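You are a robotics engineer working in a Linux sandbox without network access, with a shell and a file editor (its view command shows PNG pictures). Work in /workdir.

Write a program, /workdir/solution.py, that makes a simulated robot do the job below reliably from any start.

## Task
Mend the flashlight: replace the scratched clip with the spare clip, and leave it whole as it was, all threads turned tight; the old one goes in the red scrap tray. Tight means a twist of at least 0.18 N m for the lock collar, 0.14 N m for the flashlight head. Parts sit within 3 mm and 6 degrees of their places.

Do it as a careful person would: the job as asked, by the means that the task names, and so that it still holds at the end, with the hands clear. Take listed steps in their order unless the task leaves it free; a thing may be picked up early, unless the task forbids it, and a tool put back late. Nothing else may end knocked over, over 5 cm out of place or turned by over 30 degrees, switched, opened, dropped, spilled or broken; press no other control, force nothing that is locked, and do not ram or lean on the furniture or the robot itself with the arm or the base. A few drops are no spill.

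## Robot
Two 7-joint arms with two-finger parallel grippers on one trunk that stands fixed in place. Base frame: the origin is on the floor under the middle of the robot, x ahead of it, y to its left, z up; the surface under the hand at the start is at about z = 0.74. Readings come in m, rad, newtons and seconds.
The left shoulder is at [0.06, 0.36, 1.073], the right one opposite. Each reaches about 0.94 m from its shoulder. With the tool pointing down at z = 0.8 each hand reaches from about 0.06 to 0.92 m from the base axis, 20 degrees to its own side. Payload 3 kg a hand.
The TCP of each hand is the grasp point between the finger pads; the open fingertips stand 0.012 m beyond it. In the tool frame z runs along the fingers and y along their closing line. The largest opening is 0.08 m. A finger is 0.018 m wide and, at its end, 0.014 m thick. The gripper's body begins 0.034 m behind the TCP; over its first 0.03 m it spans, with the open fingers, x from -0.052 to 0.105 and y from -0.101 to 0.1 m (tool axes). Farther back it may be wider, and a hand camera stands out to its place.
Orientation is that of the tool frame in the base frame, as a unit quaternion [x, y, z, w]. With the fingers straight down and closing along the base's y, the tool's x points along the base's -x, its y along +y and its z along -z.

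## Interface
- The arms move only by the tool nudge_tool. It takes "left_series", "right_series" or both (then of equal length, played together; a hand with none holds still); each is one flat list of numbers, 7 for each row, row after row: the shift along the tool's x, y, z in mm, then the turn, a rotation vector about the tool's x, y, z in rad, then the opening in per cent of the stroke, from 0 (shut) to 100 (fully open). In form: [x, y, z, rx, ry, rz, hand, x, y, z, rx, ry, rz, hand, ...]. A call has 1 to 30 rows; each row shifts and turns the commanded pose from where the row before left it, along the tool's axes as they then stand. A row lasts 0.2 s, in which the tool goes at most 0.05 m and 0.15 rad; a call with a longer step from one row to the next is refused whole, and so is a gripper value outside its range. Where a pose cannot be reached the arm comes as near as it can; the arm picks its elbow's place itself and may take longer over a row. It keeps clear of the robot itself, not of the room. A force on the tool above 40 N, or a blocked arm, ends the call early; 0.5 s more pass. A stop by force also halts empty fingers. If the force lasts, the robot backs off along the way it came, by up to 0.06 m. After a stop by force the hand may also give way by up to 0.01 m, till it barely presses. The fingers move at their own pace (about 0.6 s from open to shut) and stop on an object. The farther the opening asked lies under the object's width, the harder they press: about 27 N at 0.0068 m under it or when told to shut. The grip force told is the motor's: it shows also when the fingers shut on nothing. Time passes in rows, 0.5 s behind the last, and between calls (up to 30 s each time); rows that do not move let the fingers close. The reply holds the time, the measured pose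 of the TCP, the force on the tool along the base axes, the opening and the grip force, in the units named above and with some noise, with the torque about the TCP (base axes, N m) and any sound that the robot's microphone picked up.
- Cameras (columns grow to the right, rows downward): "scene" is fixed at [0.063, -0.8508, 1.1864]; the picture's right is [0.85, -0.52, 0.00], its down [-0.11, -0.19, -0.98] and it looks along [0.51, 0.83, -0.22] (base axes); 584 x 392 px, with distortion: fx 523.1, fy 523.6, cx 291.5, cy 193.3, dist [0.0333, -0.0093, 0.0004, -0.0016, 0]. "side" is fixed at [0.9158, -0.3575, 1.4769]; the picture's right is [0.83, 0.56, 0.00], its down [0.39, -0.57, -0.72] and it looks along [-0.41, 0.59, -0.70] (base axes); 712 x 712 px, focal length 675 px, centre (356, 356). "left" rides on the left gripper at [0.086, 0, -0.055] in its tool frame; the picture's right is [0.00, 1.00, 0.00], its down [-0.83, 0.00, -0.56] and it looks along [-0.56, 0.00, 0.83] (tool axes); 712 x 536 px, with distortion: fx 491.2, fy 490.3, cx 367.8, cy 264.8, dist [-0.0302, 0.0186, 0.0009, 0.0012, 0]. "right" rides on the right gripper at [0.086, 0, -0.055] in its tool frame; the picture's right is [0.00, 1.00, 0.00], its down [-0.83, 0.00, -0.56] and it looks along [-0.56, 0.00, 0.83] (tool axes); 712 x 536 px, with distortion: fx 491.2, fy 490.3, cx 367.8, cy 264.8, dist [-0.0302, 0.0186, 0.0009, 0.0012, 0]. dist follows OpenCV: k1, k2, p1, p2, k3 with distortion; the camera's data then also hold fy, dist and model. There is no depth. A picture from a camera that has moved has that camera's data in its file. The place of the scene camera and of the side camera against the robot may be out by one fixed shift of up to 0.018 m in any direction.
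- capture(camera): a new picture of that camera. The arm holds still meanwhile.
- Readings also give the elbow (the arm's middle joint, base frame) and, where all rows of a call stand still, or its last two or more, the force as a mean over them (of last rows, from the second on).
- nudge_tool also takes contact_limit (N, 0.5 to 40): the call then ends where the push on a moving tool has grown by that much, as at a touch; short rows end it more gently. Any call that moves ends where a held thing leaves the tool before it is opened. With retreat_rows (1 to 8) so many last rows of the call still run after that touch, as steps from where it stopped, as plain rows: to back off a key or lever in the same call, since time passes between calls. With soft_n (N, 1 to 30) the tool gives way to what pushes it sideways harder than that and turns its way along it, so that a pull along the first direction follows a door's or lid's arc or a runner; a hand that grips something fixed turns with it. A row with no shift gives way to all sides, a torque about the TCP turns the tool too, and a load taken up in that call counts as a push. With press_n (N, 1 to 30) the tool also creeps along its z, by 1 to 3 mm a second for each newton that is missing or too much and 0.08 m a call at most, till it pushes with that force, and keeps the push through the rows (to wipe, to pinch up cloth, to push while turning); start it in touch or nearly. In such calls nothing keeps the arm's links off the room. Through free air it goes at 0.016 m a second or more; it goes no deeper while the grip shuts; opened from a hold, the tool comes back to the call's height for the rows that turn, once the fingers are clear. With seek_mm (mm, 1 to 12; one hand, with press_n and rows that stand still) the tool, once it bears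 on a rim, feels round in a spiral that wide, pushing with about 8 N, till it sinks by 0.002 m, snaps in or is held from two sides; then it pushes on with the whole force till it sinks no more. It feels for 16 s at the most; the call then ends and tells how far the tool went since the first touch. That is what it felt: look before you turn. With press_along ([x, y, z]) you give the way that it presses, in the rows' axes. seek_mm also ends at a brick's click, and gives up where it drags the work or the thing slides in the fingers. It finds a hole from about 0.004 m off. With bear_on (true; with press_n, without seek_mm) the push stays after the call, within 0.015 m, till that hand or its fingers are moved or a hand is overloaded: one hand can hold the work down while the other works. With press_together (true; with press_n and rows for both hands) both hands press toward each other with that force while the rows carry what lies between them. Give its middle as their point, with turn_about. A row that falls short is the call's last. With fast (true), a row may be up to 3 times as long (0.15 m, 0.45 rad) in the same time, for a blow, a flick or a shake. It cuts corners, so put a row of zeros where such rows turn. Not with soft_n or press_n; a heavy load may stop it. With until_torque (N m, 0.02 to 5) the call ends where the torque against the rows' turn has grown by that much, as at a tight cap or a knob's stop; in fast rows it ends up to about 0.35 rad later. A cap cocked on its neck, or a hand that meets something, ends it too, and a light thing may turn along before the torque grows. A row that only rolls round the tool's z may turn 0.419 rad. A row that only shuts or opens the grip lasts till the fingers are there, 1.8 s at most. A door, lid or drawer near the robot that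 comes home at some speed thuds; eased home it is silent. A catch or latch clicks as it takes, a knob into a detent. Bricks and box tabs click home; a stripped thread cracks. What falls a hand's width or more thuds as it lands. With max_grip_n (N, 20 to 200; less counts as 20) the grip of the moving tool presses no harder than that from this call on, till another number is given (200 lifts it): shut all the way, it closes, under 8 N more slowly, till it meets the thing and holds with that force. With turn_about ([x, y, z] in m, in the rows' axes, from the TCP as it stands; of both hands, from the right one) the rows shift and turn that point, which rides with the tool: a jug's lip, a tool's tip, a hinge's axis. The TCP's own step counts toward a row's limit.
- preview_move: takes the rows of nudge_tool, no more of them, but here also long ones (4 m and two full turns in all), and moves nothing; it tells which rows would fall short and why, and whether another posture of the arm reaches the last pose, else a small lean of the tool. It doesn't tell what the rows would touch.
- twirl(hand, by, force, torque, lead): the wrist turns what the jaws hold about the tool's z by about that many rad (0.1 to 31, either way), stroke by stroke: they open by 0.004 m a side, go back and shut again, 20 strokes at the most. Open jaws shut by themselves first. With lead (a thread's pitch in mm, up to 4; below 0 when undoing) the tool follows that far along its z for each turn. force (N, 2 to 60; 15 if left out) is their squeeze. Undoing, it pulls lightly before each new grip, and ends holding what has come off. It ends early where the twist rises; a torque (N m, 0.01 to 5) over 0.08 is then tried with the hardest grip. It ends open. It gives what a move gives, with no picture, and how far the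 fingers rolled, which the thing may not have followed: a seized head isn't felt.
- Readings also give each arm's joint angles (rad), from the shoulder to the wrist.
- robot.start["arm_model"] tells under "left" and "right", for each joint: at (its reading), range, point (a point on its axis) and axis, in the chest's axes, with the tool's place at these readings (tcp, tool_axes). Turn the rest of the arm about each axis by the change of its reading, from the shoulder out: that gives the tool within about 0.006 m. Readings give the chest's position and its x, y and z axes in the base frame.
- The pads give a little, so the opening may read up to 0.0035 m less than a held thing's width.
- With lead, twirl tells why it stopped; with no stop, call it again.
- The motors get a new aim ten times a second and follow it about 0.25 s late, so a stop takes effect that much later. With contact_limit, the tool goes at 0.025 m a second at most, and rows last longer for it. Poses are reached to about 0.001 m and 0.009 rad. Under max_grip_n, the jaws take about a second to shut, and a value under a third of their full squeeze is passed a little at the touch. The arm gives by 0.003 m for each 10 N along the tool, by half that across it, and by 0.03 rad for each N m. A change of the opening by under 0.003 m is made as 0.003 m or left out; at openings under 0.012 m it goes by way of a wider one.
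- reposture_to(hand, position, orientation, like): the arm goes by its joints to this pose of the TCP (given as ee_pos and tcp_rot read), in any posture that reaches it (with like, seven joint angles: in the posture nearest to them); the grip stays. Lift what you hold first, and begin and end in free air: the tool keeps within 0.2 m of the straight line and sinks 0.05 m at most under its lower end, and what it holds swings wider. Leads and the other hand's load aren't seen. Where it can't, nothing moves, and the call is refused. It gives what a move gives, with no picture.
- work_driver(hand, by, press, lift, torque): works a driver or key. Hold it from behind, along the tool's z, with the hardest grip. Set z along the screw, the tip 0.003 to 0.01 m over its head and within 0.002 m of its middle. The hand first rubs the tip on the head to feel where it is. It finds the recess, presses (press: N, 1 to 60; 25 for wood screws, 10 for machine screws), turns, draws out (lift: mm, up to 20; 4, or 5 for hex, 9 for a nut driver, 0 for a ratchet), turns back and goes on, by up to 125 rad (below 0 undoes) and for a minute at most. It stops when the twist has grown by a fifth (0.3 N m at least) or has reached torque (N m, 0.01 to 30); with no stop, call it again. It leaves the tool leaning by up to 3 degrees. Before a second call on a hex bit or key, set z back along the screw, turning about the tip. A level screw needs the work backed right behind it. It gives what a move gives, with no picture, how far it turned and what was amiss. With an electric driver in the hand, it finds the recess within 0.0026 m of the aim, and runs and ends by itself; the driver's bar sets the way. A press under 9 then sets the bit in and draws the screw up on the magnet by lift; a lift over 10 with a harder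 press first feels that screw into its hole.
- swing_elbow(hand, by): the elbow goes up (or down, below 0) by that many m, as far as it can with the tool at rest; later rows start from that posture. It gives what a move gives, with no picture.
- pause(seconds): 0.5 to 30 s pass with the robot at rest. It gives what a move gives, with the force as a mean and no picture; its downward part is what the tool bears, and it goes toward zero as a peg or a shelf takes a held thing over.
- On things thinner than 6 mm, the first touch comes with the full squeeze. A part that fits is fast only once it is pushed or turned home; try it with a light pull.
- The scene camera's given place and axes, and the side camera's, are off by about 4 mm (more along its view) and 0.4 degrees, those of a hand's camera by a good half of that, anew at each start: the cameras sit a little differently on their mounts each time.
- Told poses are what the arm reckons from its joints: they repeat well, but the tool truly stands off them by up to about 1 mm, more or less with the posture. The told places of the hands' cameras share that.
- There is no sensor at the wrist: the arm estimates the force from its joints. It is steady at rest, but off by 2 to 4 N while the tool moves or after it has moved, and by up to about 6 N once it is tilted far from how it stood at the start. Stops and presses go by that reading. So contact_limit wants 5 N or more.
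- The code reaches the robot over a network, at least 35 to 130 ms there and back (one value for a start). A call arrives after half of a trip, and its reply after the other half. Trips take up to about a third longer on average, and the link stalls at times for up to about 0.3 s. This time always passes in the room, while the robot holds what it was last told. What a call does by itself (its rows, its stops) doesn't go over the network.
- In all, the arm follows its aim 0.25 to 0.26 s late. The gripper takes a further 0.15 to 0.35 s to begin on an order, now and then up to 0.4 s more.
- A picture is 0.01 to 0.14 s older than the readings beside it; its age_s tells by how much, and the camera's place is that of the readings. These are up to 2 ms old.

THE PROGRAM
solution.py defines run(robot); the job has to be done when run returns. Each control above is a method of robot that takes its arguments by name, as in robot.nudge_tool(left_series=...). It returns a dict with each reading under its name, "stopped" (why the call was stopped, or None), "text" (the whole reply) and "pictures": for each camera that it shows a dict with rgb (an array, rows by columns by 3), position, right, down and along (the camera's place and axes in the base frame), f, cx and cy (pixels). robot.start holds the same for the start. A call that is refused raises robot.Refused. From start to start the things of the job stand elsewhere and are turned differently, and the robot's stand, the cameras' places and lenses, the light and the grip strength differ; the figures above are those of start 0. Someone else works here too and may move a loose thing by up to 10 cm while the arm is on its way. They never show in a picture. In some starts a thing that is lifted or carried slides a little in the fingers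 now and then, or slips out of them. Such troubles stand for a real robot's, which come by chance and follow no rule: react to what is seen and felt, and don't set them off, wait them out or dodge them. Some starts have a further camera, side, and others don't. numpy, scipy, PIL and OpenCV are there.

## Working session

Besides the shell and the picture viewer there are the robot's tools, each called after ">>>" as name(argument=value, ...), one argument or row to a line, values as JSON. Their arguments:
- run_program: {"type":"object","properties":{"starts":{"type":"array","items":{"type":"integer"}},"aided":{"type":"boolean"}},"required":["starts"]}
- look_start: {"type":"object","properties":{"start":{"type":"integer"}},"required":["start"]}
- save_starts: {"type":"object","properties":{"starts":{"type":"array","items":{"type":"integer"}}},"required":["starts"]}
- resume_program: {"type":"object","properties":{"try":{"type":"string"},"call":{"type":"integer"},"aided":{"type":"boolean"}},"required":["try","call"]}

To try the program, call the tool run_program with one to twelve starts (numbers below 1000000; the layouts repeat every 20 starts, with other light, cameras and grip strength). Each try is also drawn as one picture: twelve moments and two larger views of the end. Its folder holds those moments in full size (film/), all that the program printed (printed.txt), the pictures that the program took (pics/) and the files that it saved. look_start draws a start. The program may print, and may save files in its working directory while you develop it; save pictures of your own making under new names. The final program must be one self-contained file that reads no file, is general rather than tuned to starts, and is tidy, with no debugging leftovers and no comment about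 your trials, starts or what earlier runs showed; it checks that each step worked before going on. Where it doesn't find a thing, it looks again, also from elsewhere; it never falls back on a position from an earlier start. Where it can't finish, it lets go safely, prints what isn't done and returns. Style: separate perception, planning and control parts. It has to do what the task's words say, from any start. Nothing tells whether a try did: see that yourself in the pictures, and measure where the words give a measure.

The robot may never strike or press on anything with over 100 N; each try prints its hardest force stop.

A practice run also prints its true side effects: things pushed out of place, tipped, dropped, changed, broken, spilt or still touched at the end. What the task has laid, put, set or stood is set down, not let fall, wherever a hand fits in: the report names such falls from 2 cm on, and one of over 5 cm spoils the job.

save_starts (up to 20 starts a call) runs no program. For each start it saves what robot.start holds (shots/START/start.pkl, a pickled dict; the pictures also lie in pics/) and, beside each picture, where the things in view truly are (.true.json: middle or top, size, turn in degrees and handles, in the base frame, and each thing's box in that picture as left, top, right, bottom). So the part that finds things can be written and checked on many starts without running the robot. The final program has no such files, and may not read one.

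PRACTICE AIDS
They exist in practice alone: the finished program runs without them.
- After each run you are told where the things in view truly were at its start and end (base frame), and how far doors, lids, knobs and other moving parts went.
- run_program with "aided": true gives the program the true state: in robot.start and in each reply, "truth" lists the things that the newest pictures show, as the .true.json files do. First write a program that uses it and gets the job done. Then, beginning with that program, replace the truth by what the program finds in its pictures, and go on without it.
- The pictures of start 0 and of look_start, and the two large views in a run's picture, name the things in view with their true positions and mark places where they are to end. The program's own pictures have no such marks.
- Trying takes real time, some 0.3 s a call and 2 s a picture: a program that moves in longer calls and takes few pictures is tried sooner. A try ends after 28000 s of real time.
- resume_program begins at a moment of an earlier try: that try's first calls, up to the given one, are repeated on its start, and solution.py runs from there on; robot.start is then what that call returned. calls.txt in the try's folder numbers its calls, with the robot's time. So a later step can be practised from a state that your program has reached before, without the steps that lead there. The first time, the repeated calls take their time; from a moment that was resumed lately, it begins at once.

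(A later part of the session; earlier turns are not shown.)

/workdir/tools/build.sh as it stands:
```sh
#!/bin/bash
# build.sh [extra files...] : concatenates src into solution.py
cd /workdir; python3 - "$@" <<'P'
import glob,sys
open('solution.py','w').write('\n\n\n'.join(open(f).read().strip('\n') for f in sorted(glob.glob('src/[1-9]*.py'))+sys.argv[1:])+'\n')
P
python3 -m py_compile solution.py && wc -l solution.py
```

View /workdir/view/a.png

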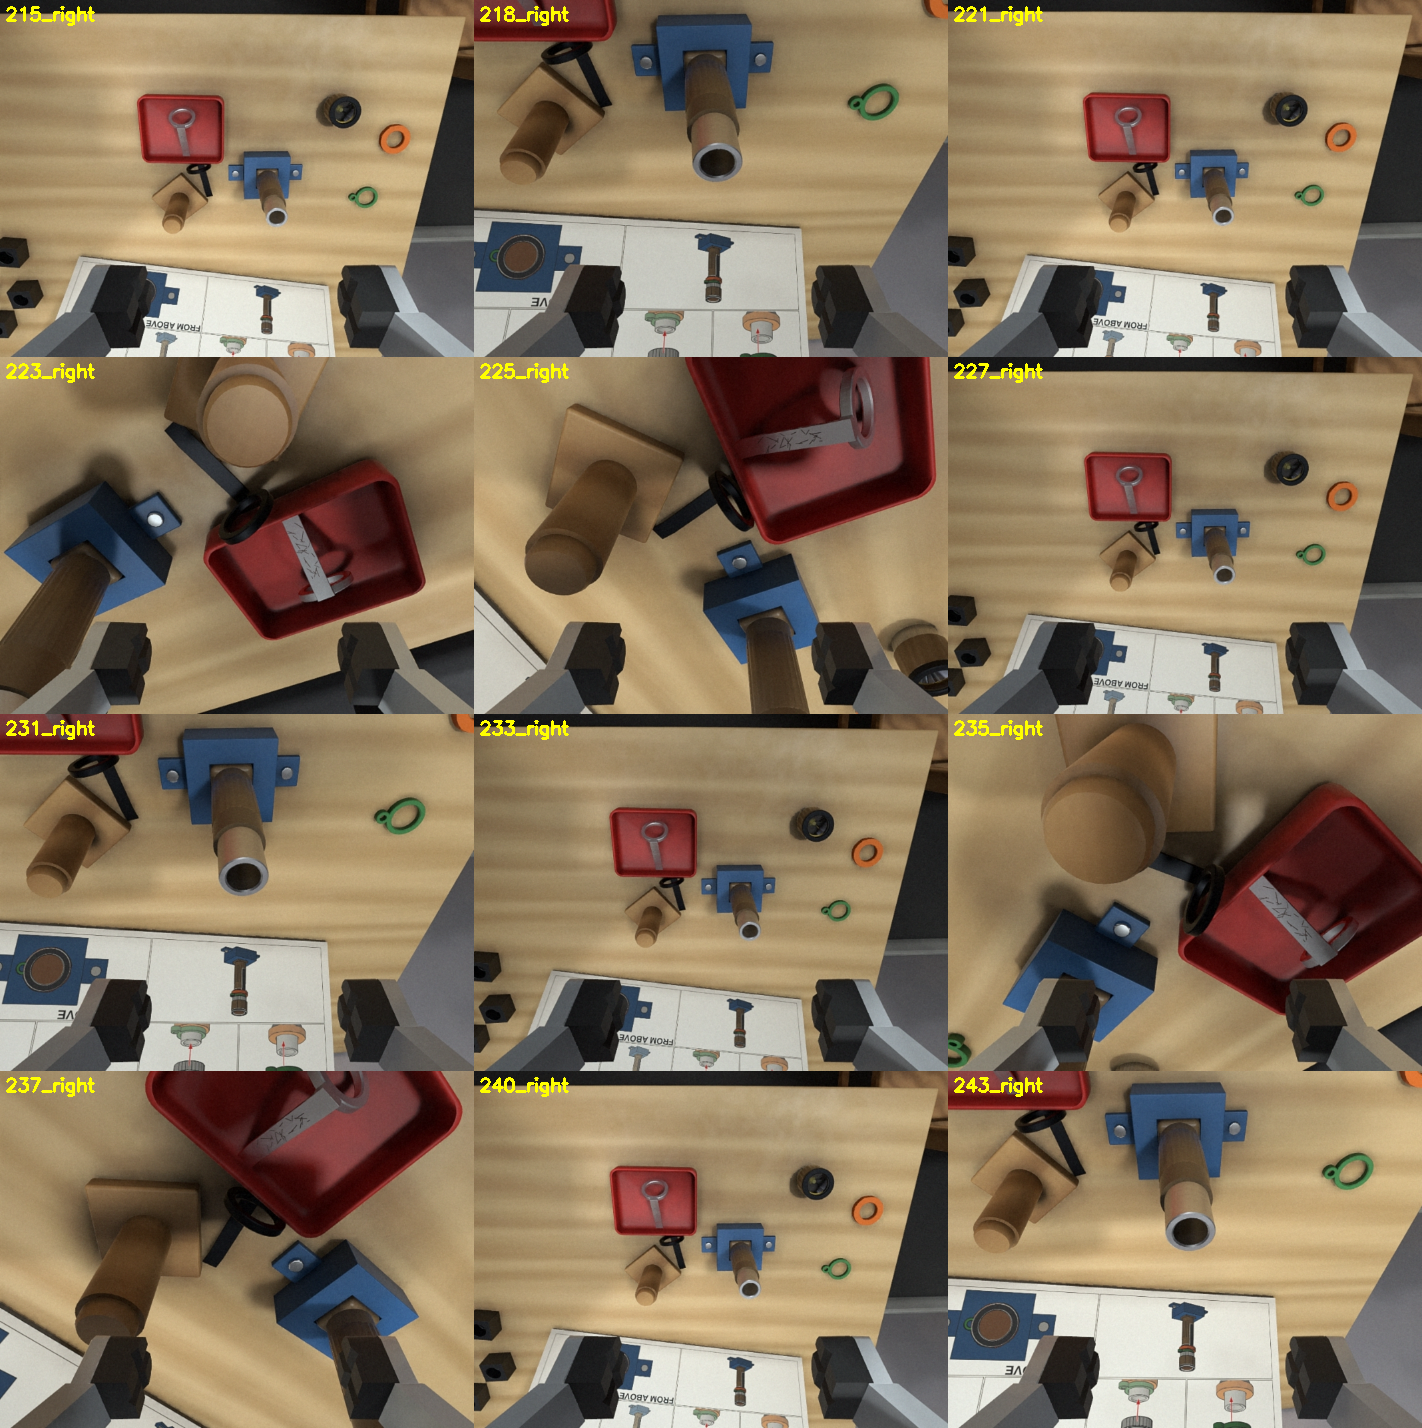

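```bash
cd /workdir; grep -n "grip ring" runs/039_start138/log.txt | cut -c1-220 | head -40; tools/build.sh tools/dbg.py
```

```text
112:      plan_pick ('grip ring', 'left', '[0.0 0.0 12.3] y15.0 l0.0', 'world', '[754.7 68.2 861.3] y16.1 l0.0')
116:      measure_seated ('grip ring', '[754.6 68.1 849.0] y1.0 t0.0')
124:      comes_off ('grip ring', True)
128:      look v021 #89 check_load<hover_over<put_on_bench<put grip ring [0.713, 0.225, 0.804] y-86.0 t0
129:      fit_grasp grip ring sup 0.99 change mm [-0.5  0.   0.1] deg [0.1 1.1 0.1] -> [713.4 223.2 800.1] y4.7 t1.1
138:      find_part ('grip ring', '[712.3 222.2 740.0] y4.7 t0.0')
149:      find_part ('grip ring', '[712.2 222.1 740.0] y4.7 t0.0')
181:      find_part ('grip ring', '[712.3 222.3 740.0] y4.7 t0.0')
190:      find_part ('grip ring', '[712.3 222.3 740.0] y4.7 t0.0')
201:      find_part ('grip ring', '[712.1 222.2 740.0] y4.7 t0.0')
249:      find_part ('grip ring', '[713.1 225.9 740.0] y4.7 t0.0')
251:      plan_pick ('grip ring', 'left', '[0.0 0.0 12.3] y15.0 l0.0', 'world', '[713.1 225.9 752.3] y19.7 l0.0')
256:      find_part ('grip ring', '[712.1 223.1 740.0] y4.7 t0.0')
264:      look v041 #163 check_load<put_on_flashlight<put grip ring [0.749, 0.095, 0.94] y-89.0 t0
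265:      fit_grasp grip ring sup 1.00 change mm [-0.5  0.   0.4] deg [0.  1.3 0.1] -> [748.3 93.9 935.7] y2.3 t1.3
270:      look v042 #166 check_load<thread_on<put_on_flashlight<put grip ring [0.756, 0.07, 0.885] y-88.0 t1
271:      fit_grasp grip ring sup 0.99 change mm [-0.5  0.   0.3] deg [-0.  -0.3  0. ] -> [755.7 68.5 880.6] y2.6 t0.3
281:      measure_seated ('grip ring', '[754.5 68.7 849.0] y3.0 t0.0')
2056 solution.py
```

>>> run_program(
  starts=[147,155],
  aided=true,
)

```text
start 147: the program ran to its end; ended at 586 s after 408 calls; force stops 0; side effects: none; picture: runs/041_start147/film.png
truly, at the start (base frame, m): flashlight barrel middle [0.755, 0.12, 0.809], turned -90.0 degrees; spare clip middle [0.798, -0.049, 0.79], turned -82.0 degrees; grip ring middle [0.755, 0.12, 0.853], turned -90.0 degrees; lanyard ring middle [0.755, 0.115, 0.86], turned -90.0 degrees; lamp module middle [0.755, 0.12, 0.879], turned -90.0 degrees; lock collar middle [0.755, 0.12, 0.871], turned -90.0 degrees; flashlight head middle [0.755, 0.12, 0.887], turned -90.0 degrees; scratched clip middle [0.753, 0.12, 0.819], turned -90.0 degrees; red scrap tray top [0.66, -0.03, 0.744], turned -90.0 degrees; short ruler middle [0.857, -0.435, 0.826], turned -90.0 degrees
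truly, at the end (base frame, m): flashlight barrel middle [0.755, 0.12, 0.809], turned -91.0 degrees; spare clip middle [0.754, 0.121, 0.819], turned -91.0 degrees; grip ring middle [0.754, 0.12, 0.853], turned -93.0 degrees; lanyard ring middle [0.755, 0.115, 0.86], turned -90.0 degrees; lamp module middle [0.755, 0.12, 0.879], turned 16.0 degrees; lock collar middle [0.755, 0.12, 0.871], turned 17.0 degrees; flashlight head middle [0.755, 0.12, 0.887], turned 17.0 degrees; scratched clip middle [0.667, -0.027, 0.746], turned 90.0 degrees; red scrap tray top [0.66, -0.03, 0.744], turned -90.0 degrees; scrap tray middle [0.66, -0.03, 0.752], turned -90.0 degrees; clip peg middle [0.8, -0.049, 0.781], turned -82.0 degrees
Trying again: the fingers met something on their way to the top.
The flashlight is mended.

start 155: the program ran to its end; ended at 546 s after 318 calls; force stops 0; side effects: none; picture: runs/041_start155/film.png
truly, at the start (base frame, m): flashlight barrel middle [0.755, 0.07, 0.809], turned -90.0 degrees; spare clip middle [0.794, -0.058, 0.79], turned -51.0 degrees; grip ring middle [0.755, 0.07, 0.853], turned -90.0 degrees; lanyard ring middle [0.755, 0.065, 0.86], turned -90.0 degrees; lamp module middle [0.755, 0.07, 0.879], turned -90.0 degrees; lock collar middle [0.755, 0.07, 0.871], turned -90.0 degrees; flashlight head middle [0.755, 0.07, 0.887], turned -90.0 degrees; scratched clip middle [0.753, 0.07, 0.819], turned -90.0 degrees; red scrap tray top [0.686, -0.044, 0.744], turned -92.0 degrees; scrap tray middle [0.686, -0.044, 0.752], turned -92.0 degrees; clip peg middle [0.795, -0.057, 0.781], turned -51.0 degrees
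truly, at the end (base frame, m): flashlight barrel middle [0.755, 0.07, 0.809], turned -91.0 degrees; spare clip middle [0.752, 0.07, 0.819], turned -90.0 degrees; grip ring middle [0.754, 0.07, 0.853], turned -90.0 degrees; lanyard ring middle [0.754, 0.065, 0.86], turned -90.0 degrees; lamp module middle [0.755, 0.07, 0.879], turned 25.0 degrees; lock collar middle [0.755, 0.07, 0.871], turned 24.0 degrees; flashlight head middle [0.755, 0.07, 0.887], turned 24.0 degrees; scratched clip middle [0.693, -0.046, 0.748], turned 89.0 degrees; red scrap tray top [0.687, -0.044, 0.744], turned -92.0 degrees; scrap tray middle [0.687, -0.044, 0.752], turned -92.0 degrees; clip peg middle [0.795, -0.057, 0.781], turned -51.0 degrees
Trying again: the left arm was stopped: stopped in row 4 (left hand): the held thing left the tool; the commanded pose is now the measured one.
The flashlight is mended.
```

```bash
cd /workdir; grep -n "PRINT" runs/041_start147/log.txt; awk 'NR>=255' runs/041_start147/log.txt | grep -v "regrip\|turn_top\|try_twist<\|steady_twist\|find_tray\|find_part\|overviews" | cut -c1-190 | head -150
```

```text
307:PRINT Trying again: the fingers met something on their way to the top.
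537:PRINT The flashlight is mended.
      choose_place ('flashlight', '[755.4 120.0 857.0] y1.5 t0.0', 'tool', '[755.3 120.1 869.5] y63.5 l0.7')
#163 t304 l thread_on<put_on_flashlight<put [754.7 120.0 914.1] y63.8 l0.7 gap33.5 G25 Fz 3.5 Tz 0.02  
#164 t306 l lower<thread_on<put_on_flashlight<put [755.3 119.9 893.5] y63.8 l0.7 gap33.5 G25 Fz 2.5 Tz 0.0  
      look v040 #165 check_load<thread_on<put_on_flashlight<put lanyard ring [0.755, 0.115, 0.884] y-88.0 t1
      fit_grasp lanyard ring sup 0.95 change mm [ 0.1 -0.  -0. ] deg [-0.   0.2  0.1] -> [755.3 119.8 881.1] y1.6 t0.2
#166 t307 l line_up<thread_on<put_on_flashlight<put [755.3 120.3 887.0] y63.3 l1.0 gap33.5 G25 Fz 2.7 Tz 0.07  
#167 t310 l lower<set_down<thread_on<put_on_flashlight<put [755.6 119.7 869.5] y63.3 l0.9 gap33.5 G25 Fz 4.0 Tz -0.13 STOP the force on the tool changed by as much as was asked; the c 
#168 t311 l set_fingers<let_go<put_on_flashlight<put [755.6 119.7 869.4] y63.3 l0.9 gap47.5 G0 Fz 3.5 Tz -0.14  
#169 t312 l lift<let_go<put_on_flashlight<put [755.2 120.5 914.4] y63.3 l0.9 gap47.5 G0 Fz 0.4 Tz -0.02  
#170 t314 l travel<look_down_on<inspect<put_on_flashlight<put [755.2 119.0 926.0] y63.3 l0.2 gap47.5 G0 Fz 0.3 Tz -0.03  
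      look v041 #171 look_down_on<inspect<put_on_flashlight<put 
      measure_axis (True, array([755.4, 119.8]))
      measure_seated ('lanyard ring', '[755.5 119.8 857.0] y1.5 t0.0')
      plan_pick ('top', 'left', '[0.0 0.0 33.0] y15.0 l0.0', 'world', '[660.4 174.8 773.0] y-5.2 l0.0')
#174 t323 l travel<look_down_on<inspect<take [660.3 174.1 832.9] y-5.2 l0.4 gap47.5 G0 Fz 1.2 Tz -0.13  
      look v043 #175 look_down_on<inspect<take 
#176 t325 l travel<close_on<take [660.0 175.3 818.2] y-5.2 l0.4 gap54.3 G0 Fz 1.4 Tz -0.08  
#177 t327 l lower<close_on<take [660.1 175.0 775.4] y-5.2 l0.5 gap54.3 G0 Fz 1.9 Tz -0.02  
#178 t328 l close_on<take [660.1 175.3 772.6] y-5.2 l0.1 gap54.3 G0 Fz 3.1 Tz -0.06  
#179 t330 l set_fingers<close_on<take [660.1 175.2 772.7] y-5.2 l0.1 gap40.5 G25 Fz 3.4 Tz -0.04  
#180 t332 l lift<take [660.2 175.0 784.9] y-5.2 l0.1 gap40.5 G25 Fz -1.8 Tz 0.07  
      choose_place ('flashlight', '[755.4 119.8 863.0] y0.0 t0.0', 'tool', '[755.4 119.7 895.7] y15.1 l0.1')
#181 t335 l travel<put_on_flashlight<put [749.4 144.1 969.4] y15.1 l0.3 gap40.5 G25 Fz -0.6 Tz 0.0  
      look v044 #182 check_load<put_on_flashlight<put flashlight head [0.749, 0.144, 0.961] y67.0 t0
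      fit_grasp top sup 0.92 change mm [ 0.2 -0.1  0.2] deg [0.  0.1 0. ] -> [749.2 144.1 936.5] y-0.0 t0.2
      measure_axis (True, array([755.3, 120.1]))
      choose_place ('flashlight', '[755.3 120.1 863.0] y0.0 t0.0', 'tool', '[755.3 120.1 895.9] y15.1 l0.2')
#183 t337 l thread_on<put_on_flashlight<put [755.0 119.6 935.5] y15.1 l0.2 gap40.5 G24 Fz 1.3 Tz -0.12  
#184 t339 l lower<thread_on<put_on_flashlight<put [754.9 119.4 914.3] y15.1 l0.2 gap40.5 G25 Fz 1.3 Tz -0.01  
      look v045 #185 check_load<thread_on<put_on_flashlight<put flashlight head [0.755, 0.119, 0.906] y67.0 t0
      fit_grasp top sup 0.84 change mm [ 0.1  0.  -0. ] deg [-0.   0.1  0. ] -> [754.8 119.3 881.4] y-0.1 t0.2
#186 t340 l line_up<thread_on<put_on_flashlight<put [755.1 120.7 907.8] y15.1 l0.2 gap40.5 G25 Fz 2.6 Tz 0.02  
#187 t341 l line_up<thread_on<put_on_flashlight<put [755.7 119.4 911.0] y14.9 l0.6 gap40.5 G25 Fz 1.1 Tz 0.02  
#188 t343 l line_up<thread_on<put_on_flashlight<put [755.6 120.5 907.6] y15.4 l0.3 gap40.5 G25 Fz -0.1 Tz 0.05  
#189 t345 l lower<set_down<thread_on<put_on_flashlight<put [755.5 120.5 898.6] y15.4 l0.3 gap40.5 G25 Fz 3.3 Tz -0.06 STOP the force on the tool changed by as much as was asked; the c 
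#190 t346 l set_fingers<let_go<put_on_flashlight<put [754.8 120.7 898.6] y15.4 l0.3 gap54.5 G0 Fz 1.8 Tz -0.06  
#191 t348 l lift<let_go<put_on_flashlight<put [755.1 121.1 943.5] y15.4 l0.3 gap54.5 G0 Fz -1.0 Tz -0.08  
#192 t349 l travel<look_down_on<inspect<put_on_flashlight<put [755.4 120.3 959.0] y15.4 l0.3 gap54.5 G0 Fz 0.3 Tz -0.05  
      look v046 #193 look_down_on<inspect<put_on_flashlight<put 
      measure_axis (True, array([755.4, 120.3]))
      measure_seated ('top', '[755.4 120.3 865.7] y0.3 t0.0')
#194 t351 l travel<look_down_on<inspect<grip_top<screw_on<clos [755.5 120.6 958.8] y23.2 l0.0 gap54.5 G0 Fz 0.5 Tz -0.01  
      look v047 #195 look_down_on<inspect<grip_top<screw_on<close_up 
      measure_axis (True, array([755.4, 120.3]))
      measure_seated ('top', '[755.4 120.3 865.7] y0.3 t0.0')
#196 t353 l travel<close_on<grip_top<screw_on<close_up [755.8 120.3 944.0] y23.7 l0.1 gap54.5 G0 Fz -0.7 Tz 0.02  
#197 t354 l lower<close_on<grip_top<screw_on<close_up [755.9 120.2 931.2] y23.7 l0.1 gap54.5 G0 Fz 0.9 Tz -0.05 STOP the force on the tool changed by as much as was asked; the c 
PRINT Trying again: the fingers met something on their way to the top.
#198 t355 l set_fingers<back_off<close_up [756.0 120.2 931.1] y23.7 l0.1 gap60.5 G0 Fz 0.9 Tz -0.05  
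#199 t358 l retreat<back_off<close_up [755.9 120.6 991.8] y23.7 l0.1 gap60.5 G0 Fz -1.9 Tz -0.13  
#200 t360 l travel<look_down_on<inspect<grip_top<screw_on<clos [754.7 119.9 957.8] y23.2 l0.0 gap60.5 G0 Fz 0.9 Tz -0.11  
      look v048 #201 look_down_on<inspect<grip_top<screw_on<close_up 
      measure_axis (True, array([755.2, 120.2]))
      measure_seated ('top', '[755.2 120.2 865.7] y0.3 t0.0')
#202 t362 l travel<close_on<grip_top<screw_on<close_up [755.8 120.4 944.2] y23.7 l0.0 gap54.5 G0 Fz 1.1 Tz -0.15  
#203 t364 l lower<close_on<grip_top<screw_on<close_up [755.7 120.5 902.0] y23.7 l0.1 gap54.5 G0 Fz 2.5 Tz 0.03  
#204 t365 l close_on<grip_top<screw_on<close_up [755.3 119.6 898.1] y23.3 l0.1 gap54.5 G0 Fz 2.6 Tz -0.04  
#205 t367 l set_fingers<close_on<grip_top<screw_on<close_up [755.3 119.4 898.5] y23.2 l0.2 gap40.0 G22 Fz 1.8 Tz -0.07  
#231 t412 l set_fingers<tighten<screw_on<close_up [755.0 120.3 895.3] y-21.4 l0.1 gap53.7 G0 Fz 2.0 Tz -0.04  
      try_twist 0.09
#248 t428 l set_fingers<tighten<screw_on<close_up [754.9 119.8 895.5] y1.1 l0.0 gap53.7 G0 Fz 1.0 Tz -0.07  
      try_twist 0.08
#265 t443 l set_fingers<tighten<screw_on<close_up [754.6 119.6 895.5] y7.5 l0.2 gap54.3 G0 Fz -0.3 Tz -0.05  
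      try_twist 0.06
#282 t459 l set_fingers<tighten<screw_on<close_up [754.2 119.6 895.9] y7.3 l0.2 gap54.0 G0 Fz 2.1 Tz -0.07  
      try_twist 0.16
      try_twist 0.06
      try_twist 0.1
#323 t496 l set_fingers<tighten<screw_on<close_up [754.5 119.8 895.6] y10.2 l0.4 gap53.7 G0 Fz 1.1 Tz -0.1  
      try_twist 0.18
      try_twist 0.26
      try_twist 0.28
      try_twist 0.18
      try_twist 0.06
      try_twist 0.43
      try_twist 0.48
#398 t565 l lift<screw_on<close_up [754.3 119.9 940.3] y-21.6 l0.3 gap54.0 G0 Fz -0.6 Tz -0.01  
#399 t568 l travel<look_down_on<look_round<is_closed<close_up [754.9 120.3 971.3] y49.4 l0.2 gap54.0 G0 Fz -0.5 Tz 0.01  
      look v049 #400 look_down_on<look_round<is_closed<close_up 
#401 t572 l travel<look_down_on<look_round<is_closed<close_up [754.9 120.2 935.4] y-18.6 l0.3 gap54.0 G0 Fz 1.2 Tz -0.04  
      look v050 #402 look_down_on<look_round<is_closed<close_up 
#403 t576 l travel<look_down_on<look_round<is_closed<close_up [755.2 120.5 971.2] y-88.1 l0.3 gap54.0 G0 Fz -0.3 Tz -0.15  
      look v051 #404 look_down_on<look_round<is_closed<close_up 
#405 t579 l travel<look_down_on<look_round<is_closed<close_up [755.9 119.9 936.3] y-156.6 l0.2 gap54.0 G0 Fz 0.9 Tz -0.03  
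      look v052 #406 look_down_on<look_round<is_closed<close_up 
      measure_whole (True, ['[754.9 119.8 863.1] y0.0 t0.0', '[754.9 119.8 857.0] y1.2 t0.0', '[754.9 119.8 845.0] y-4.0 t0.0'])
      lies_in_tray True
PRINT The flashlight is mended.
```

```bash
cd /workdir; awk '/^#205 /,/^#399 /' runs/041_start147/log.txt | awk '{ if ($1 ~ /^#/) { split($4,a,"<"); printf "%s %s ", $1, a[1]; for(i=5;i<=NF && i<=18;i++) printf "%s ", $i; printf "\n" } else print }' | cut -c1-120 | grep -v "^#[0-9]* \(steady\)" | head -210
```

```text
#205 set_fingers [755.3 119.4 898.5] y23.2 l0.2 gap40.0 G22 Fz 1.8 Tz -0.07 
#206 roll [755.3 120.1 898.0] y-156.8 l0.2 gap40.0 G22 Fz 1.2 Tz -0.06 
#207 set_fingers [755.2 120.1 898.0] y-156.8 l0.2 gap54.0 G0 Fz 0.9 Tz -0.06 
#208 roll [755.3 119.8 898.4] y23.5 l0.1 gap54.0 G0 Fz 0.5 Tz -0.02 
#209 set_fingers [755.2 119.6 898.0] y23.4 l0.2 gap40.0 G23 Fz 0.4 Tz 0.01 
#210 roll [754.9 119.9 897.4] y-156.9 l0.3 gap40.0 G23 Fz 2.7 Tz -0.01 
#211 set_fingers [755.0 120.0 897.5] y-156.9 l0.3 gap54.0 G0 Fz 2.2 Tz -0.04 
#212 roll [754.7 119.5 897.8] y23.8 l0.2 gap54.0 G0 Fz 2.1 Tz -0.07 
#213 set_fingers [755.0 119.8 897.6] y23.8 l0.2 gap39.7 G23 Fz 1.6 Tz 0.0 
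#214 roll [755.0 119.7 897.2] y-156.5 l0.2 gap39.7 G23 Fz 1.1 Tz 0.01 
#215 set_fingers [754.9 119.6 897.2] y-156.5 l0.1 gap53.7 G0 Fz 1.0 Tz -0.03 
#216 roll [756.0 120.6 897.0] y24.1 l0.2 gap53.7 G0 Fz 0.8 Tz -0.08 
#217 set_fingers [755.4 120.4 897.1] y23.9 l0.2 gap39.7 G23 Fz 0.2 Tz -0.03 
#218 roll [755.0 119.9 896.7] y-156.1 l0.1 gap39.7 G22 Fz 1.2 Tz -0.07 
#219 set_fingers [755.1 120.0 896.7] y-156.2 l0.2 gap53.7 G0 Fz 1.3 Tz -0.08 
#220 roll [755.4 119.9 896.7] y24.4 l0.2 gap53.7 G0 Fz 0.2 Tz -0.01 
#221 set_fingers [755.5 119.9 896.9] y23.8 l0.3 gap39.7 G22 Fz -1.0 Tz -0.06 
#222 roll [754.9 119.8 896.4] y-156.5 l0.4 gap39.7 G22 Fz 4.0 Tz -0.07 
#223 set_fingers [754.6 120.1 895.3] y-156.0 l0.2 gap53.7 G0 Fz 1.2 Tz 0.06 
#224 roll [754.6 120.3 895.6] y24.5 l0.3 gap53.7 G0 Fz 0.5 Tz 0.04 
#225 set_fingers [755.1 120.1 896.2] y24.2 l0.2 gap39.7 G22 Fz 0.5 Tz -0.04 
#226 roll [755.0 119.8 895.7] y-155.9 l0.1 gap39.7 G23 Fz -0.1 Tz -0.05 
#227 set_fingers [755.0 119.8 895.8] y-155.9 l0.2 gap53.7 G0 Fz -0.5 Tz -0.09 
#228 roll [754.5 120.1 894.8] y24.8 l0.1 gap53.7 G0 Fz 1.1 Tz -0.06 
#229 set_fingers [754.9 120.1 895.2] y24.1 l0.1 gap40.0 G22 Fz 0.2 Tz -0.01 
#230 roll [754.8 120.0 895.3] y-21.3 l0.2 gap40.5 G24 Fz 0.8 Tz -0.1 STOP the torque 
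#231 set_fingers [755.0 120.3 895.3] y-21.4 l0.1 gap53.7 G0 Fz 2.0 Tz -0.04 
#232 set_fingers [754.9 120.2 895.4] y-21.4 l0.2 gap40.5 G25 Fz 1.6 Tz -0.09 
#233 roll [754.8 120.2 895.4] y-21.9 l0.3 gap40.5 G25 Fz 2.3 Tz -0.12 
#234 roll [754.8 120.2 895.3] y-22.7 l0.3 gap40.5 G25 Fz -0.3 Tz -0.08 
#235 roll [754.8 120.1 895.3] y-23.2 l0.3 gap40.5 G24 Fz 1.5 Tz -0.09 
#236 roll [754.8 120.0 895.3] y-23.8 l0.4 gap40.5 G25 Fz 0.4 Tz 0.1 
#237 roll [755.1 120.3 895.4] y-24.6 l0.2 gap40.5 G25 Fz 1.3 Tz 0.13 
#238 roll [754.9 120.1 895.4] y-25.1 l0.3 gap40.5 G25 Fz 0.8 Tz 0.12 
#239 roll [754.9 120.0 895.3] y-26.1 l0.3 gap40.5 G25 Fz 0.2 Tz 0.14 
#240 roll [755.1 120.4 895.4] y-26.6 l0.2 gap40.5 G25 Fz 1.0 Tz 0.12 
#242 set_fingers [754.9 119.9 895.4] y-26.6 l0.2 gap54.3 G0 Fz 2.4 Tz 0.03 
      try_twist 0.09
#244 set_fingers [754.9 120.0 895.4] y-26.7 l0.2 gap54.3 G0 Fz 2.4 Tz 0.03 
#245 roll [754.9 120.2 895.4] y24.5 l0.2 gap54.3 G0 Fz 2.9 Tz -0.03 
#246 set_fingers [754.7 119.9 895.5] y23.8 l0.1 gap40.2 G22 Fz 1.5 Tz 0.0 
#247 roll [755.0 120.2 895.5] y1.1 l0.2 gap39.7 G20 Fz 1.4 Tz -0.13 STOP the torque 
#248 set_fingers [754.9 119.8 895.5] y1.1 l0.0 gap53.7 G0 Fz 1.0 Tz -0.07 
#249 set_fingers [754.9 119.9 895.5] y1.1 l0.0 gap39.4 G25 Fz 1.0 Tz -0.08 
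#250 roll [754.9 119.9 895.5] y0.6 l0.0 gap39.4 G25 Fz 1.7 Tz -0.1 
#251 roll [755.0 119.5 895.6] y-0.2 l0.0 gap39.4 G26 Fz 1.6 Tz -0.02 
#252 roll [755.1 119.6 895.6] y-0.7 l0.0 gap39.4 G25 Fz 2.2 Tz -0.02 
#253 roll [755.0 119.7 895.6] y-1.3 l0.1 gap39.4 G26 Fz 2.1 Tz 0.09 
#254 roll [755.0 119.7 895.6] y-2.1 l0.1 gap39.4 G25 Fz 1.5 Tz 0.14 
#255 roll [754.9 119.7 895.6] y-2.9 l0.1 gap39.4 G25 Fz 1.9 Tz 0.0 
#256 roll [754.9 119.7 895.6] y-3.4 l0.1 gap39.2 G24 Fz 1.4 Tz 0.03 
#257 roll [754.9 119.7 895.6] y-4.0 l0.0 gap39.2 G25 Fz -0.3 Tz 0.05 
#259 set_fingers [754.9 119.7 895.6] y-4.5 l0.0 gap54.0 G0 Fz 0.3 Tz -0.03 
      try_twist 0.08
#261 set_fingers [754.9 119.7 895.6] y-4.5 l0.0 gap54.0 G0 Fz 0.3 Tz -0.03 
#262 roll [754.7 119.7 895.5] y24.4 l0.1 gap54.0 G0 Fz 1.1 Tz 0.04 
#263 set_fingers [754.6 119.5 895.5] y23.8 l0.2 gap39.7 G23 Fz 2.5 Tz 0.0 
#264 roll [754.6 119.7 895.6] y8.1 l0.1 gap39.4 G21 Fz 1.0 Tz -0.21 STOP the torque 
#265 set_fingers [754.6 119.6 895.5] y7.5 l0.2 gap54.3 G0 Fz -0.3 Tz -0.05 
#266 set_fingers [754.5 119.6 895.6] y7.5 l0.2 gap39.2 G26 Fz -0.3 Tz -0.05 
#267 roll [754.5 119.6 895.6] y7.0 l0.2 gap39.2 G25 Fz 1.1 Tz -0.09 
#268 roll [754.5 119.6 895.6] y6.5 l0.2 gap39.2 G25 Fz 0.9 Tz -0.06 
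#269 roll [754.5 119.7 895.6] y5.6 l0.2 gap39.2 G25 Fz 0.1 Tz -0.11 
#270 roll [754.5 119.7 895.6] y5.2 l0.1 gap39.2 G25 Fz 0.6 Tz -0.05 
#271 roll [754.5 119.7 895.6] y4.6 l0.1 gap38.9 G25 Fz 1.9 Tz 0.07 
#272 roll [754.6 119.8 895.6] y3.6 l0.1 gap38.9 G24 Fz 2.2 Tz 0.09 
#273 roll [754.5 119.8 895.6] y3.0 l0.1 gap38.9 G24 Fz 2.0 Tz 0.14 
#274 roll [754.5 119.8 895.6] y2.5 l0.1 gap38.9 G24 Fz 1.5 Tz 0.09 
#276 set_fingers [754.5 119.8 895.6] y2.2 l0.1 gap53.7 G0 Fz 1.6 Tz 0.03 
      try_twist 0.06
#278 set_fingers [754.5 119.8 895.6] y2.2 l0.1 gap53.7 G0 Fz 1.6 Tz 0.03 
#279 roll [754.3 119.6 895.5] y24.0 l0.2 gap53.7 G0 Fz 0.6 Tz -0.08 
#280 set_fingers [754.4 119.1 895.8] y23.8 l0.2 gap40.5 G23 Fz 0.9 Tz -0.08 
#281 roll [754.2 119.7 895.8] y7.3 l0.2 gap40.0 G21 Fz 2.4 Tz -0.12 STOP the torque 
#282 set_fingers [754.2 119.6 895.9] y7.3 l0.2 gap54.0 G0 Fz 2.1 Tz -0.07 
#283 set_fingers [754.2 119.6 895.8] y7.3 l0.2 gap40.0 G25 Fz 2.2 Tz -0.08 
#284 roll [754.2 119.6 895.8] y6.9 l0.2 gap40.0 G25 Fz 1.6 Tz -0.02 
#285 roll [754.2 119.6 895.8] y6.4 l0.2 gap40.0 G25 Fz 0.8 Tz -0.04 
#286 roll [754.2 119.7 895.8] y5.4 l0.2 gap40.0 G25 Fz 1.2 Tz -0.07 
#287 roll [754.2 119.7 895.8] y5.0 l0.2 gap40.0 G25 Fz 1.6 Tz 0.05 
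#288 roll [754.2 119.7 895.8] y4.2 l0.2 gap40.0 G25 Fz 2.4 Tz 0.1 
#289 roll [754.2 119.7 895.8] y3.6 l0.2 gap40.0 G25 Fz 2.8 Tz 0.13 
#290 roll [754.2 119.8 895.8] y3.2 l0.2 gap40.0 G25 Fz 2.5 Tz 0.1 
#291 roll [754.2 119.8 895.8] y2.5 l0.2 gap40.0 G25 Fz 0.8 Tz 0.12 
#293 set_fingers [754.2 119.8 895.8] y1.9 l0.2 gap54.0 G0 Fz 0.8 Tz -0.04 
      try_twist 0.16
#295 set_fingers [754.2 119.8 895.8] y1.9 l0.2 gap39.7 G25 Fz 0.8 Tz -0.04 
#296 roll [754.2 119.8 895.8] y1.7 l0.2 gap39.7 G25 Fz 0.6 Tz 0.08 
#297 roll [754.2 119.8 895.8] y1.0 l0.2 gap39.7 G24 Fz -0.9 Tz 0.13 
#298 roll [754.2 119.8 895.8] y0.3 l0.2 gap39.7 G25 Fz 0.5 Tz 0.2 
#299 roll [754.2 119.8 895.8] y-0.5 l0.2 gap39.7 G24 Fz 0.7 Tz 0.09 
#300 roll [754.1 119.8 895.8] y-1.3 l0.2 gap39.7 G24 Fz 0.2 Tz 0.16 
#301 roll [754.1 119.8 895.8] y-2.1 l0.2 gap39.4 G24 Fz 0.1 Tz 0.09 
#302 roll [754.1 119.8 895.8] y-2.5 l0.3 gap39.4 G24 Fz 0.1 Tz 0.07 
#303 roll [754.1 119.8 895.8] y-3.3 l0.3 gap39.2 G24 Fz 0.1 Tz 0.09 
#305 set_fingers [754.4 119.2 895.8] y-3.3 l0.2 gap54.3 G0 Fz 1.0 Tz 0.03 
      try_twist 0.06
#307 set_fingers [754.4 119.3 895.8] y-3.3 l0.1 gap39.2 G25 Fz 0.5 Tz 0.09 
#308 roll [754.4 119.3 895.8] y-4.0 l0.1 gap39.2 G24 Fz 2.1 Tz 0.06 
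#309 roll [754.3 119.4 895.7] y-4.7 l0.1 gap38.9 G25 Fz 1.3 Tz -0.1 
#310 roll [754.3 119.5 895.7] y-5.4 l0.1 gap38.9 G25 Fz 1.1 Tz -0.06 
#311 roll [754.3 119.7 895.7] y-5.7 l0.1 gap38.9 G26 Fz 0.0 Tz 0.06 
#312 roll [754.3 119.8 895.7] y-6.5 l0.2 gap38.9 G25 Fz 1.2 Tz 0.1 
#313 roll [754.1 119.5 895.7] y-7.1 l0.1 gap38.9 G25 Fz 0.6 Tz 0.22 
#314 roll [754.2 119.8 895.7] y-7.8 l0.3 gap38.9 G26 Fz 1.4 Tz 0.18 
#315 roll [754.2 119.8 895.7] y-8.6 l0.3 gap38.9 G25 Fz 1.9 Tz 0.12 
#317 set_fingers [754.1 119.6 895.7] y-9.1 l0.3 gap53.7 G0 Fz 1.1 Tz 0.01 
      try_twist 0.1
#319 set_fingers [754.1 119.6 895.6] y-9.1 l0.3 gap53.7 G0 Fz 1.2 Tz 0.01 
#320 roll [753.9 119.3 895.6] y24.0 l0.3 gap53.7 G0 Fz 1.4 Tz -0.07 
#321 set_fingers [754.0 119.4 895.4] y23.9 l0.3 gap39.4 G22 Fz 1.3 Tz 0.05 
#322 roll [754.5 120.0 895.6] y9.6 l0.4 gap40.5 G22 Fz -0.1 Tz -0.09 STOP the torque 
#323 set_fingers [754.5 119.8 895.6] y10.2 l0.4 gap53.7 G0 Fz 1.1 Tz -0.1 
#324 set_fingers [754.5 119.8 895.7] y10.2 l0.3 gap40.5 G25 Fz 0.9 Tz -0.11 
#325 roll [754.5 119.7 895.7] y9.4 l0.3 gap40.5 G25 Fz 0.0 Tz -0.13 
#326 roll [754.5 119.7 895.7] y8.9 l0.3 gap40.5 G25 Fz -0.2 Tz -0.17 
#327 roll [754.5 119.7 895.7] y8.0 l0.3 gap40.5 G25 Fz 1.3 Tz -0.02 
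#328 roll [754.5 119.7 895.7] y7.6 l0.3 gap40.5 G25 Fz -0.4 Tz 0.02 
#329 roll [754.5 119.7 895.7] y6.8 l0.3 gap40.5 G25 Fz 0.9 Tz 0.09 
#330 roll [754.5 119.7 895.7] y6.2 l0.3 gap40.5 G24 Fz 0.7 Tz 0.12 
#331 roll [754.5 119.7 895.7] y5.4 l0.3 gap40.5 G25 Fz -1.1 Tz 0.07 
#332 roll [754.5 119.8 895.7] y4.6 l0.3 gap40.5 G24 Fz 1.2 Tz 0.17 
#334 set_fingers [754.6 119.8 895.7] y4.6 l0.3 gap54.3 G0 Fz 1.1 Tz -0.01 
      try_twist 0.18
#336 set_fingers [754.5 119.7 895.7] y4.6 l0.3 gap40.2 G25 Fz 1.1 Tz -0.01 
#337 roll [754.5 119.8 895.7] y4.2 l0.5 gap40.2 G24 Fz 1.2 Tz 0.17 
#338 roll [754.6 119.8 895.7] y3.6 l0.3 gap40.2 G24 Fz 1.0 Tz 0.18 
#339 roll [754.6 119.8 895.7] y2.9 l0.5 gap40.2 G25 Fz 0.2 Tz 0.19 
#340 roll [754.6 119.8 895.7] y2.3 l0.5 gap40.2 G25 Fz 2.3 Tz 0.23 
#341 roll [754.6 119.8 895.7] y1.6 l0.5 gap40.2 G25 Fz 0.4 Tz 0.26 
#342 roll [754.6 119.8 895.7] y1.0 l0.3 gap40.2 G25 Fz 0.0 Tz 0.14 
#343 roll [754.6 119.8 895.7] y0.0 l0.3 gap40.2 G25 Fz 1.5 Tz 0.24 
#344 roll [754.5 119.8 895.7] y-0.6 l0.5 gap40.2 G25 Fz 1.7 Tz 0.13 
#346 set_fingers [754.6 119.8 895.7] y-1.0 l0.3 gap54.3 G0 Fz 1.5 Tz -0.13 
      try_twist 0.26
#348 set_fingers [754.6 119.8 895.7] y-1.0 l0.3 gap40.2 G25 Fz 1.5 Tz -0.12 
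#349 roll [754.6 119.8 895.7] y-1.3 l0.3 gap40.2 G26 Fz 1.0 Tz 0.03 
#350 roll [754.6 119.8 895.7] y-1.9 l0.5 gap40.2 G25 Fz 0.6 Tz 0.12 
#351 roll [754.6 119.8 895.7] y-2.5 l0.3 gap40.2 G25 Fz 1.1 Tz 0.12 
#352 roll [754.6 119.8 895.7] y-3.1 l0.5 gap40.2 G26 Fz 1.0 Tz 0.23 
#353 roll [754.6 119.8 895.7] y-4.1 l0.5 gap40.2 G25 Fz 1.8 Tz 0.25 
#354 roll [754.6 119.8 895.7] y-4.7 l0.3 gap40.2 G25 Fz 1.6 Tz 0.18 
#355 roll [754.6 119.8 895.7] y-5.3 l0.5 gap40.2 G25 Fz 2.3 Tz 0.21 
#356 roll [754.6 119.8 895.7] y-6.0 l0.5 gap40.2 G25 Fz 1.9 Tz 0.21 
#358 set_fingers [754.6 119.9 895.7] y-6.4 l0.3 gap54.3 G0 Fz 1.9 Tz -0.06 
      try_twist 0.28
#360 set_fingers [754.6 119.8 895.7] y-6.4 l0.3 gap40.2 G25 Fz 1.8 Tz -0.07 
#361 roll [754.6 119.8 895.7] y-6.7 l0.5 gap40.2 G25 Fz 1.0 Tz 0.19 
#362 roll [754.6 119.9 895.7] y-7.2 l0.5 gap40.2 G25 Fz 1.6 Tz 0.21 
#363 roll [754.7 119.9 895.7] y-8.3 l0.5 gap40.2 G25 Fz 0.1 Tz 0.21 
#364 roll [754.7 119.9 895.7] y-8.8 l0.3 gap40.2 G25 Fz -0.2 Tz 0.18 
#365 roll [754.7 119.9 895.7] y-9.4 l0.5 gap40.2 G24 Fz 0.3 Tz 0.14 
#366 roll [754.7 119.9 895.7] y-10.1 l0.3 gap40.0 G24 Fz -1.1 Tz 0.02 
#367 roll [754.8 119.9 895.7] y-10.8 l0.3 gap40.0 G24 Fz 0.2 Tz 0.15 
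#368 roll [754.8 119.8 895.7] y-11.4 l0.5 gap39.7 G24 Fz 1.4 Tz 0.17 
#370 set_fingers [754.8 119.8 895.7] y-11.9 l0.5 gap53.7 G0 Fz 1.5 Tz -0.01 
      try_twist 0.18
#372 set_fingers [754.8 119.8 895.7] y-11.9 l0.5 gap39.7 G25 Fz 1.5 Tz -0.01 
#373 roll [754.8 119.8 895.7] y-12.4 l0.3 gap39.7 G25 Fz 1.2 Tz 0.18 
#374 roll [754.8 119.8 895.7] y-13.1 l0.3 gap39.7 G24 Fz 1.0 Tz 0.17 
#375 roll [754.8 119.8 895.7] y-14.0 l0.3 gap39.4 G24 Fz -0.2 Tz -0.01 
#376 roll [754.8 119.8 895.7] y-14.4 l0.5 gap39.4 G24 Fz -1.0 Tz 0.08 
#377 roll [754.8 120.1 895.7] y-15.3 l0.4 gap39.4 G24 Fz 1.2 Tz 0.03 
#378 roll [754.8 119.9 895.7] y-16.0 l0.4 gap39.2 G24 Fz 0.2 Tz 0.04 
#379 roll [754.8 119.9 895.7] y-16.8 l0.4 gap38.9 G23 Fz -0.4 Tz 0.05 
#380 roll [754.8 119.9 895.7] y-17.5 l0.4 gap38.9 G24 Fz 0.4 Tz 0.03 
#382 set_fingers [754.8 119.9 895.7] y-17.5 l0.4 gap53.7 G0 Fz 0.5 Tz -0.03 
      try_twist 0.06
#384 set_fingers [754.8 119.8 895.7] y-17.5 l0.4 gap38.9 G25 Fz 0.5 Tz -0.03 
#385 roll [754.8 119.8 895.7] y-17.9 l0.3 gap38.9 G25 Fz 1.4 Tz 0.21 
#386 roll [754.8 119.9 895.7] y-18.3 l0.3 gap38.9 G24 Fz 2.2 Tz 0.19 
#387 roll [754.9 120.0 895.7] y-18.8 l0.3 gap38.9 G24 Fz 1.7 Tz 0.25 
#388 roll [754.9 120.0 895.7] y-19.3 l0.3 gap38.9 G25 Fz 0.8 Tz 0.39 
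#390 set_fingers [754.6 120.2 895.8] y-20.3 l0.3 gap53.7 G0 Fz -0.4 Tz -0.05 
      try_twist 0.43
#392 set_fingers [754.6 120.1 895.8] y-20.3 l0.3 gap38.9 G25 Fz -0.5 Tz -0.06 
#393 roll [754.6 120.1 895.8] y-20.5 l0.3 gap38.9 G25 Fz 0.1 Tz 0.09 
#394 roll [754.6 120.1 895.8] y-20.6 l0.4 gap38.9 G25 Fz 0.0 Tz 0.37 
#396 set_fingers [754.6 120.1 895.8] y-21.6 l0.3 gap54.0 G0 Fz 0.3 Tz -0.1 
      try_twist 0.48
#398 lift [754.3 119.9 940.3] y-21.6 l0.3 gap54.0 G0 Fz -0.6 Tz -0.01 
#399 travel [754.9 120.3 971.3] y49.4 l0.2 gap54.0 G0 Fz -0.5 Tz 0.01 
```

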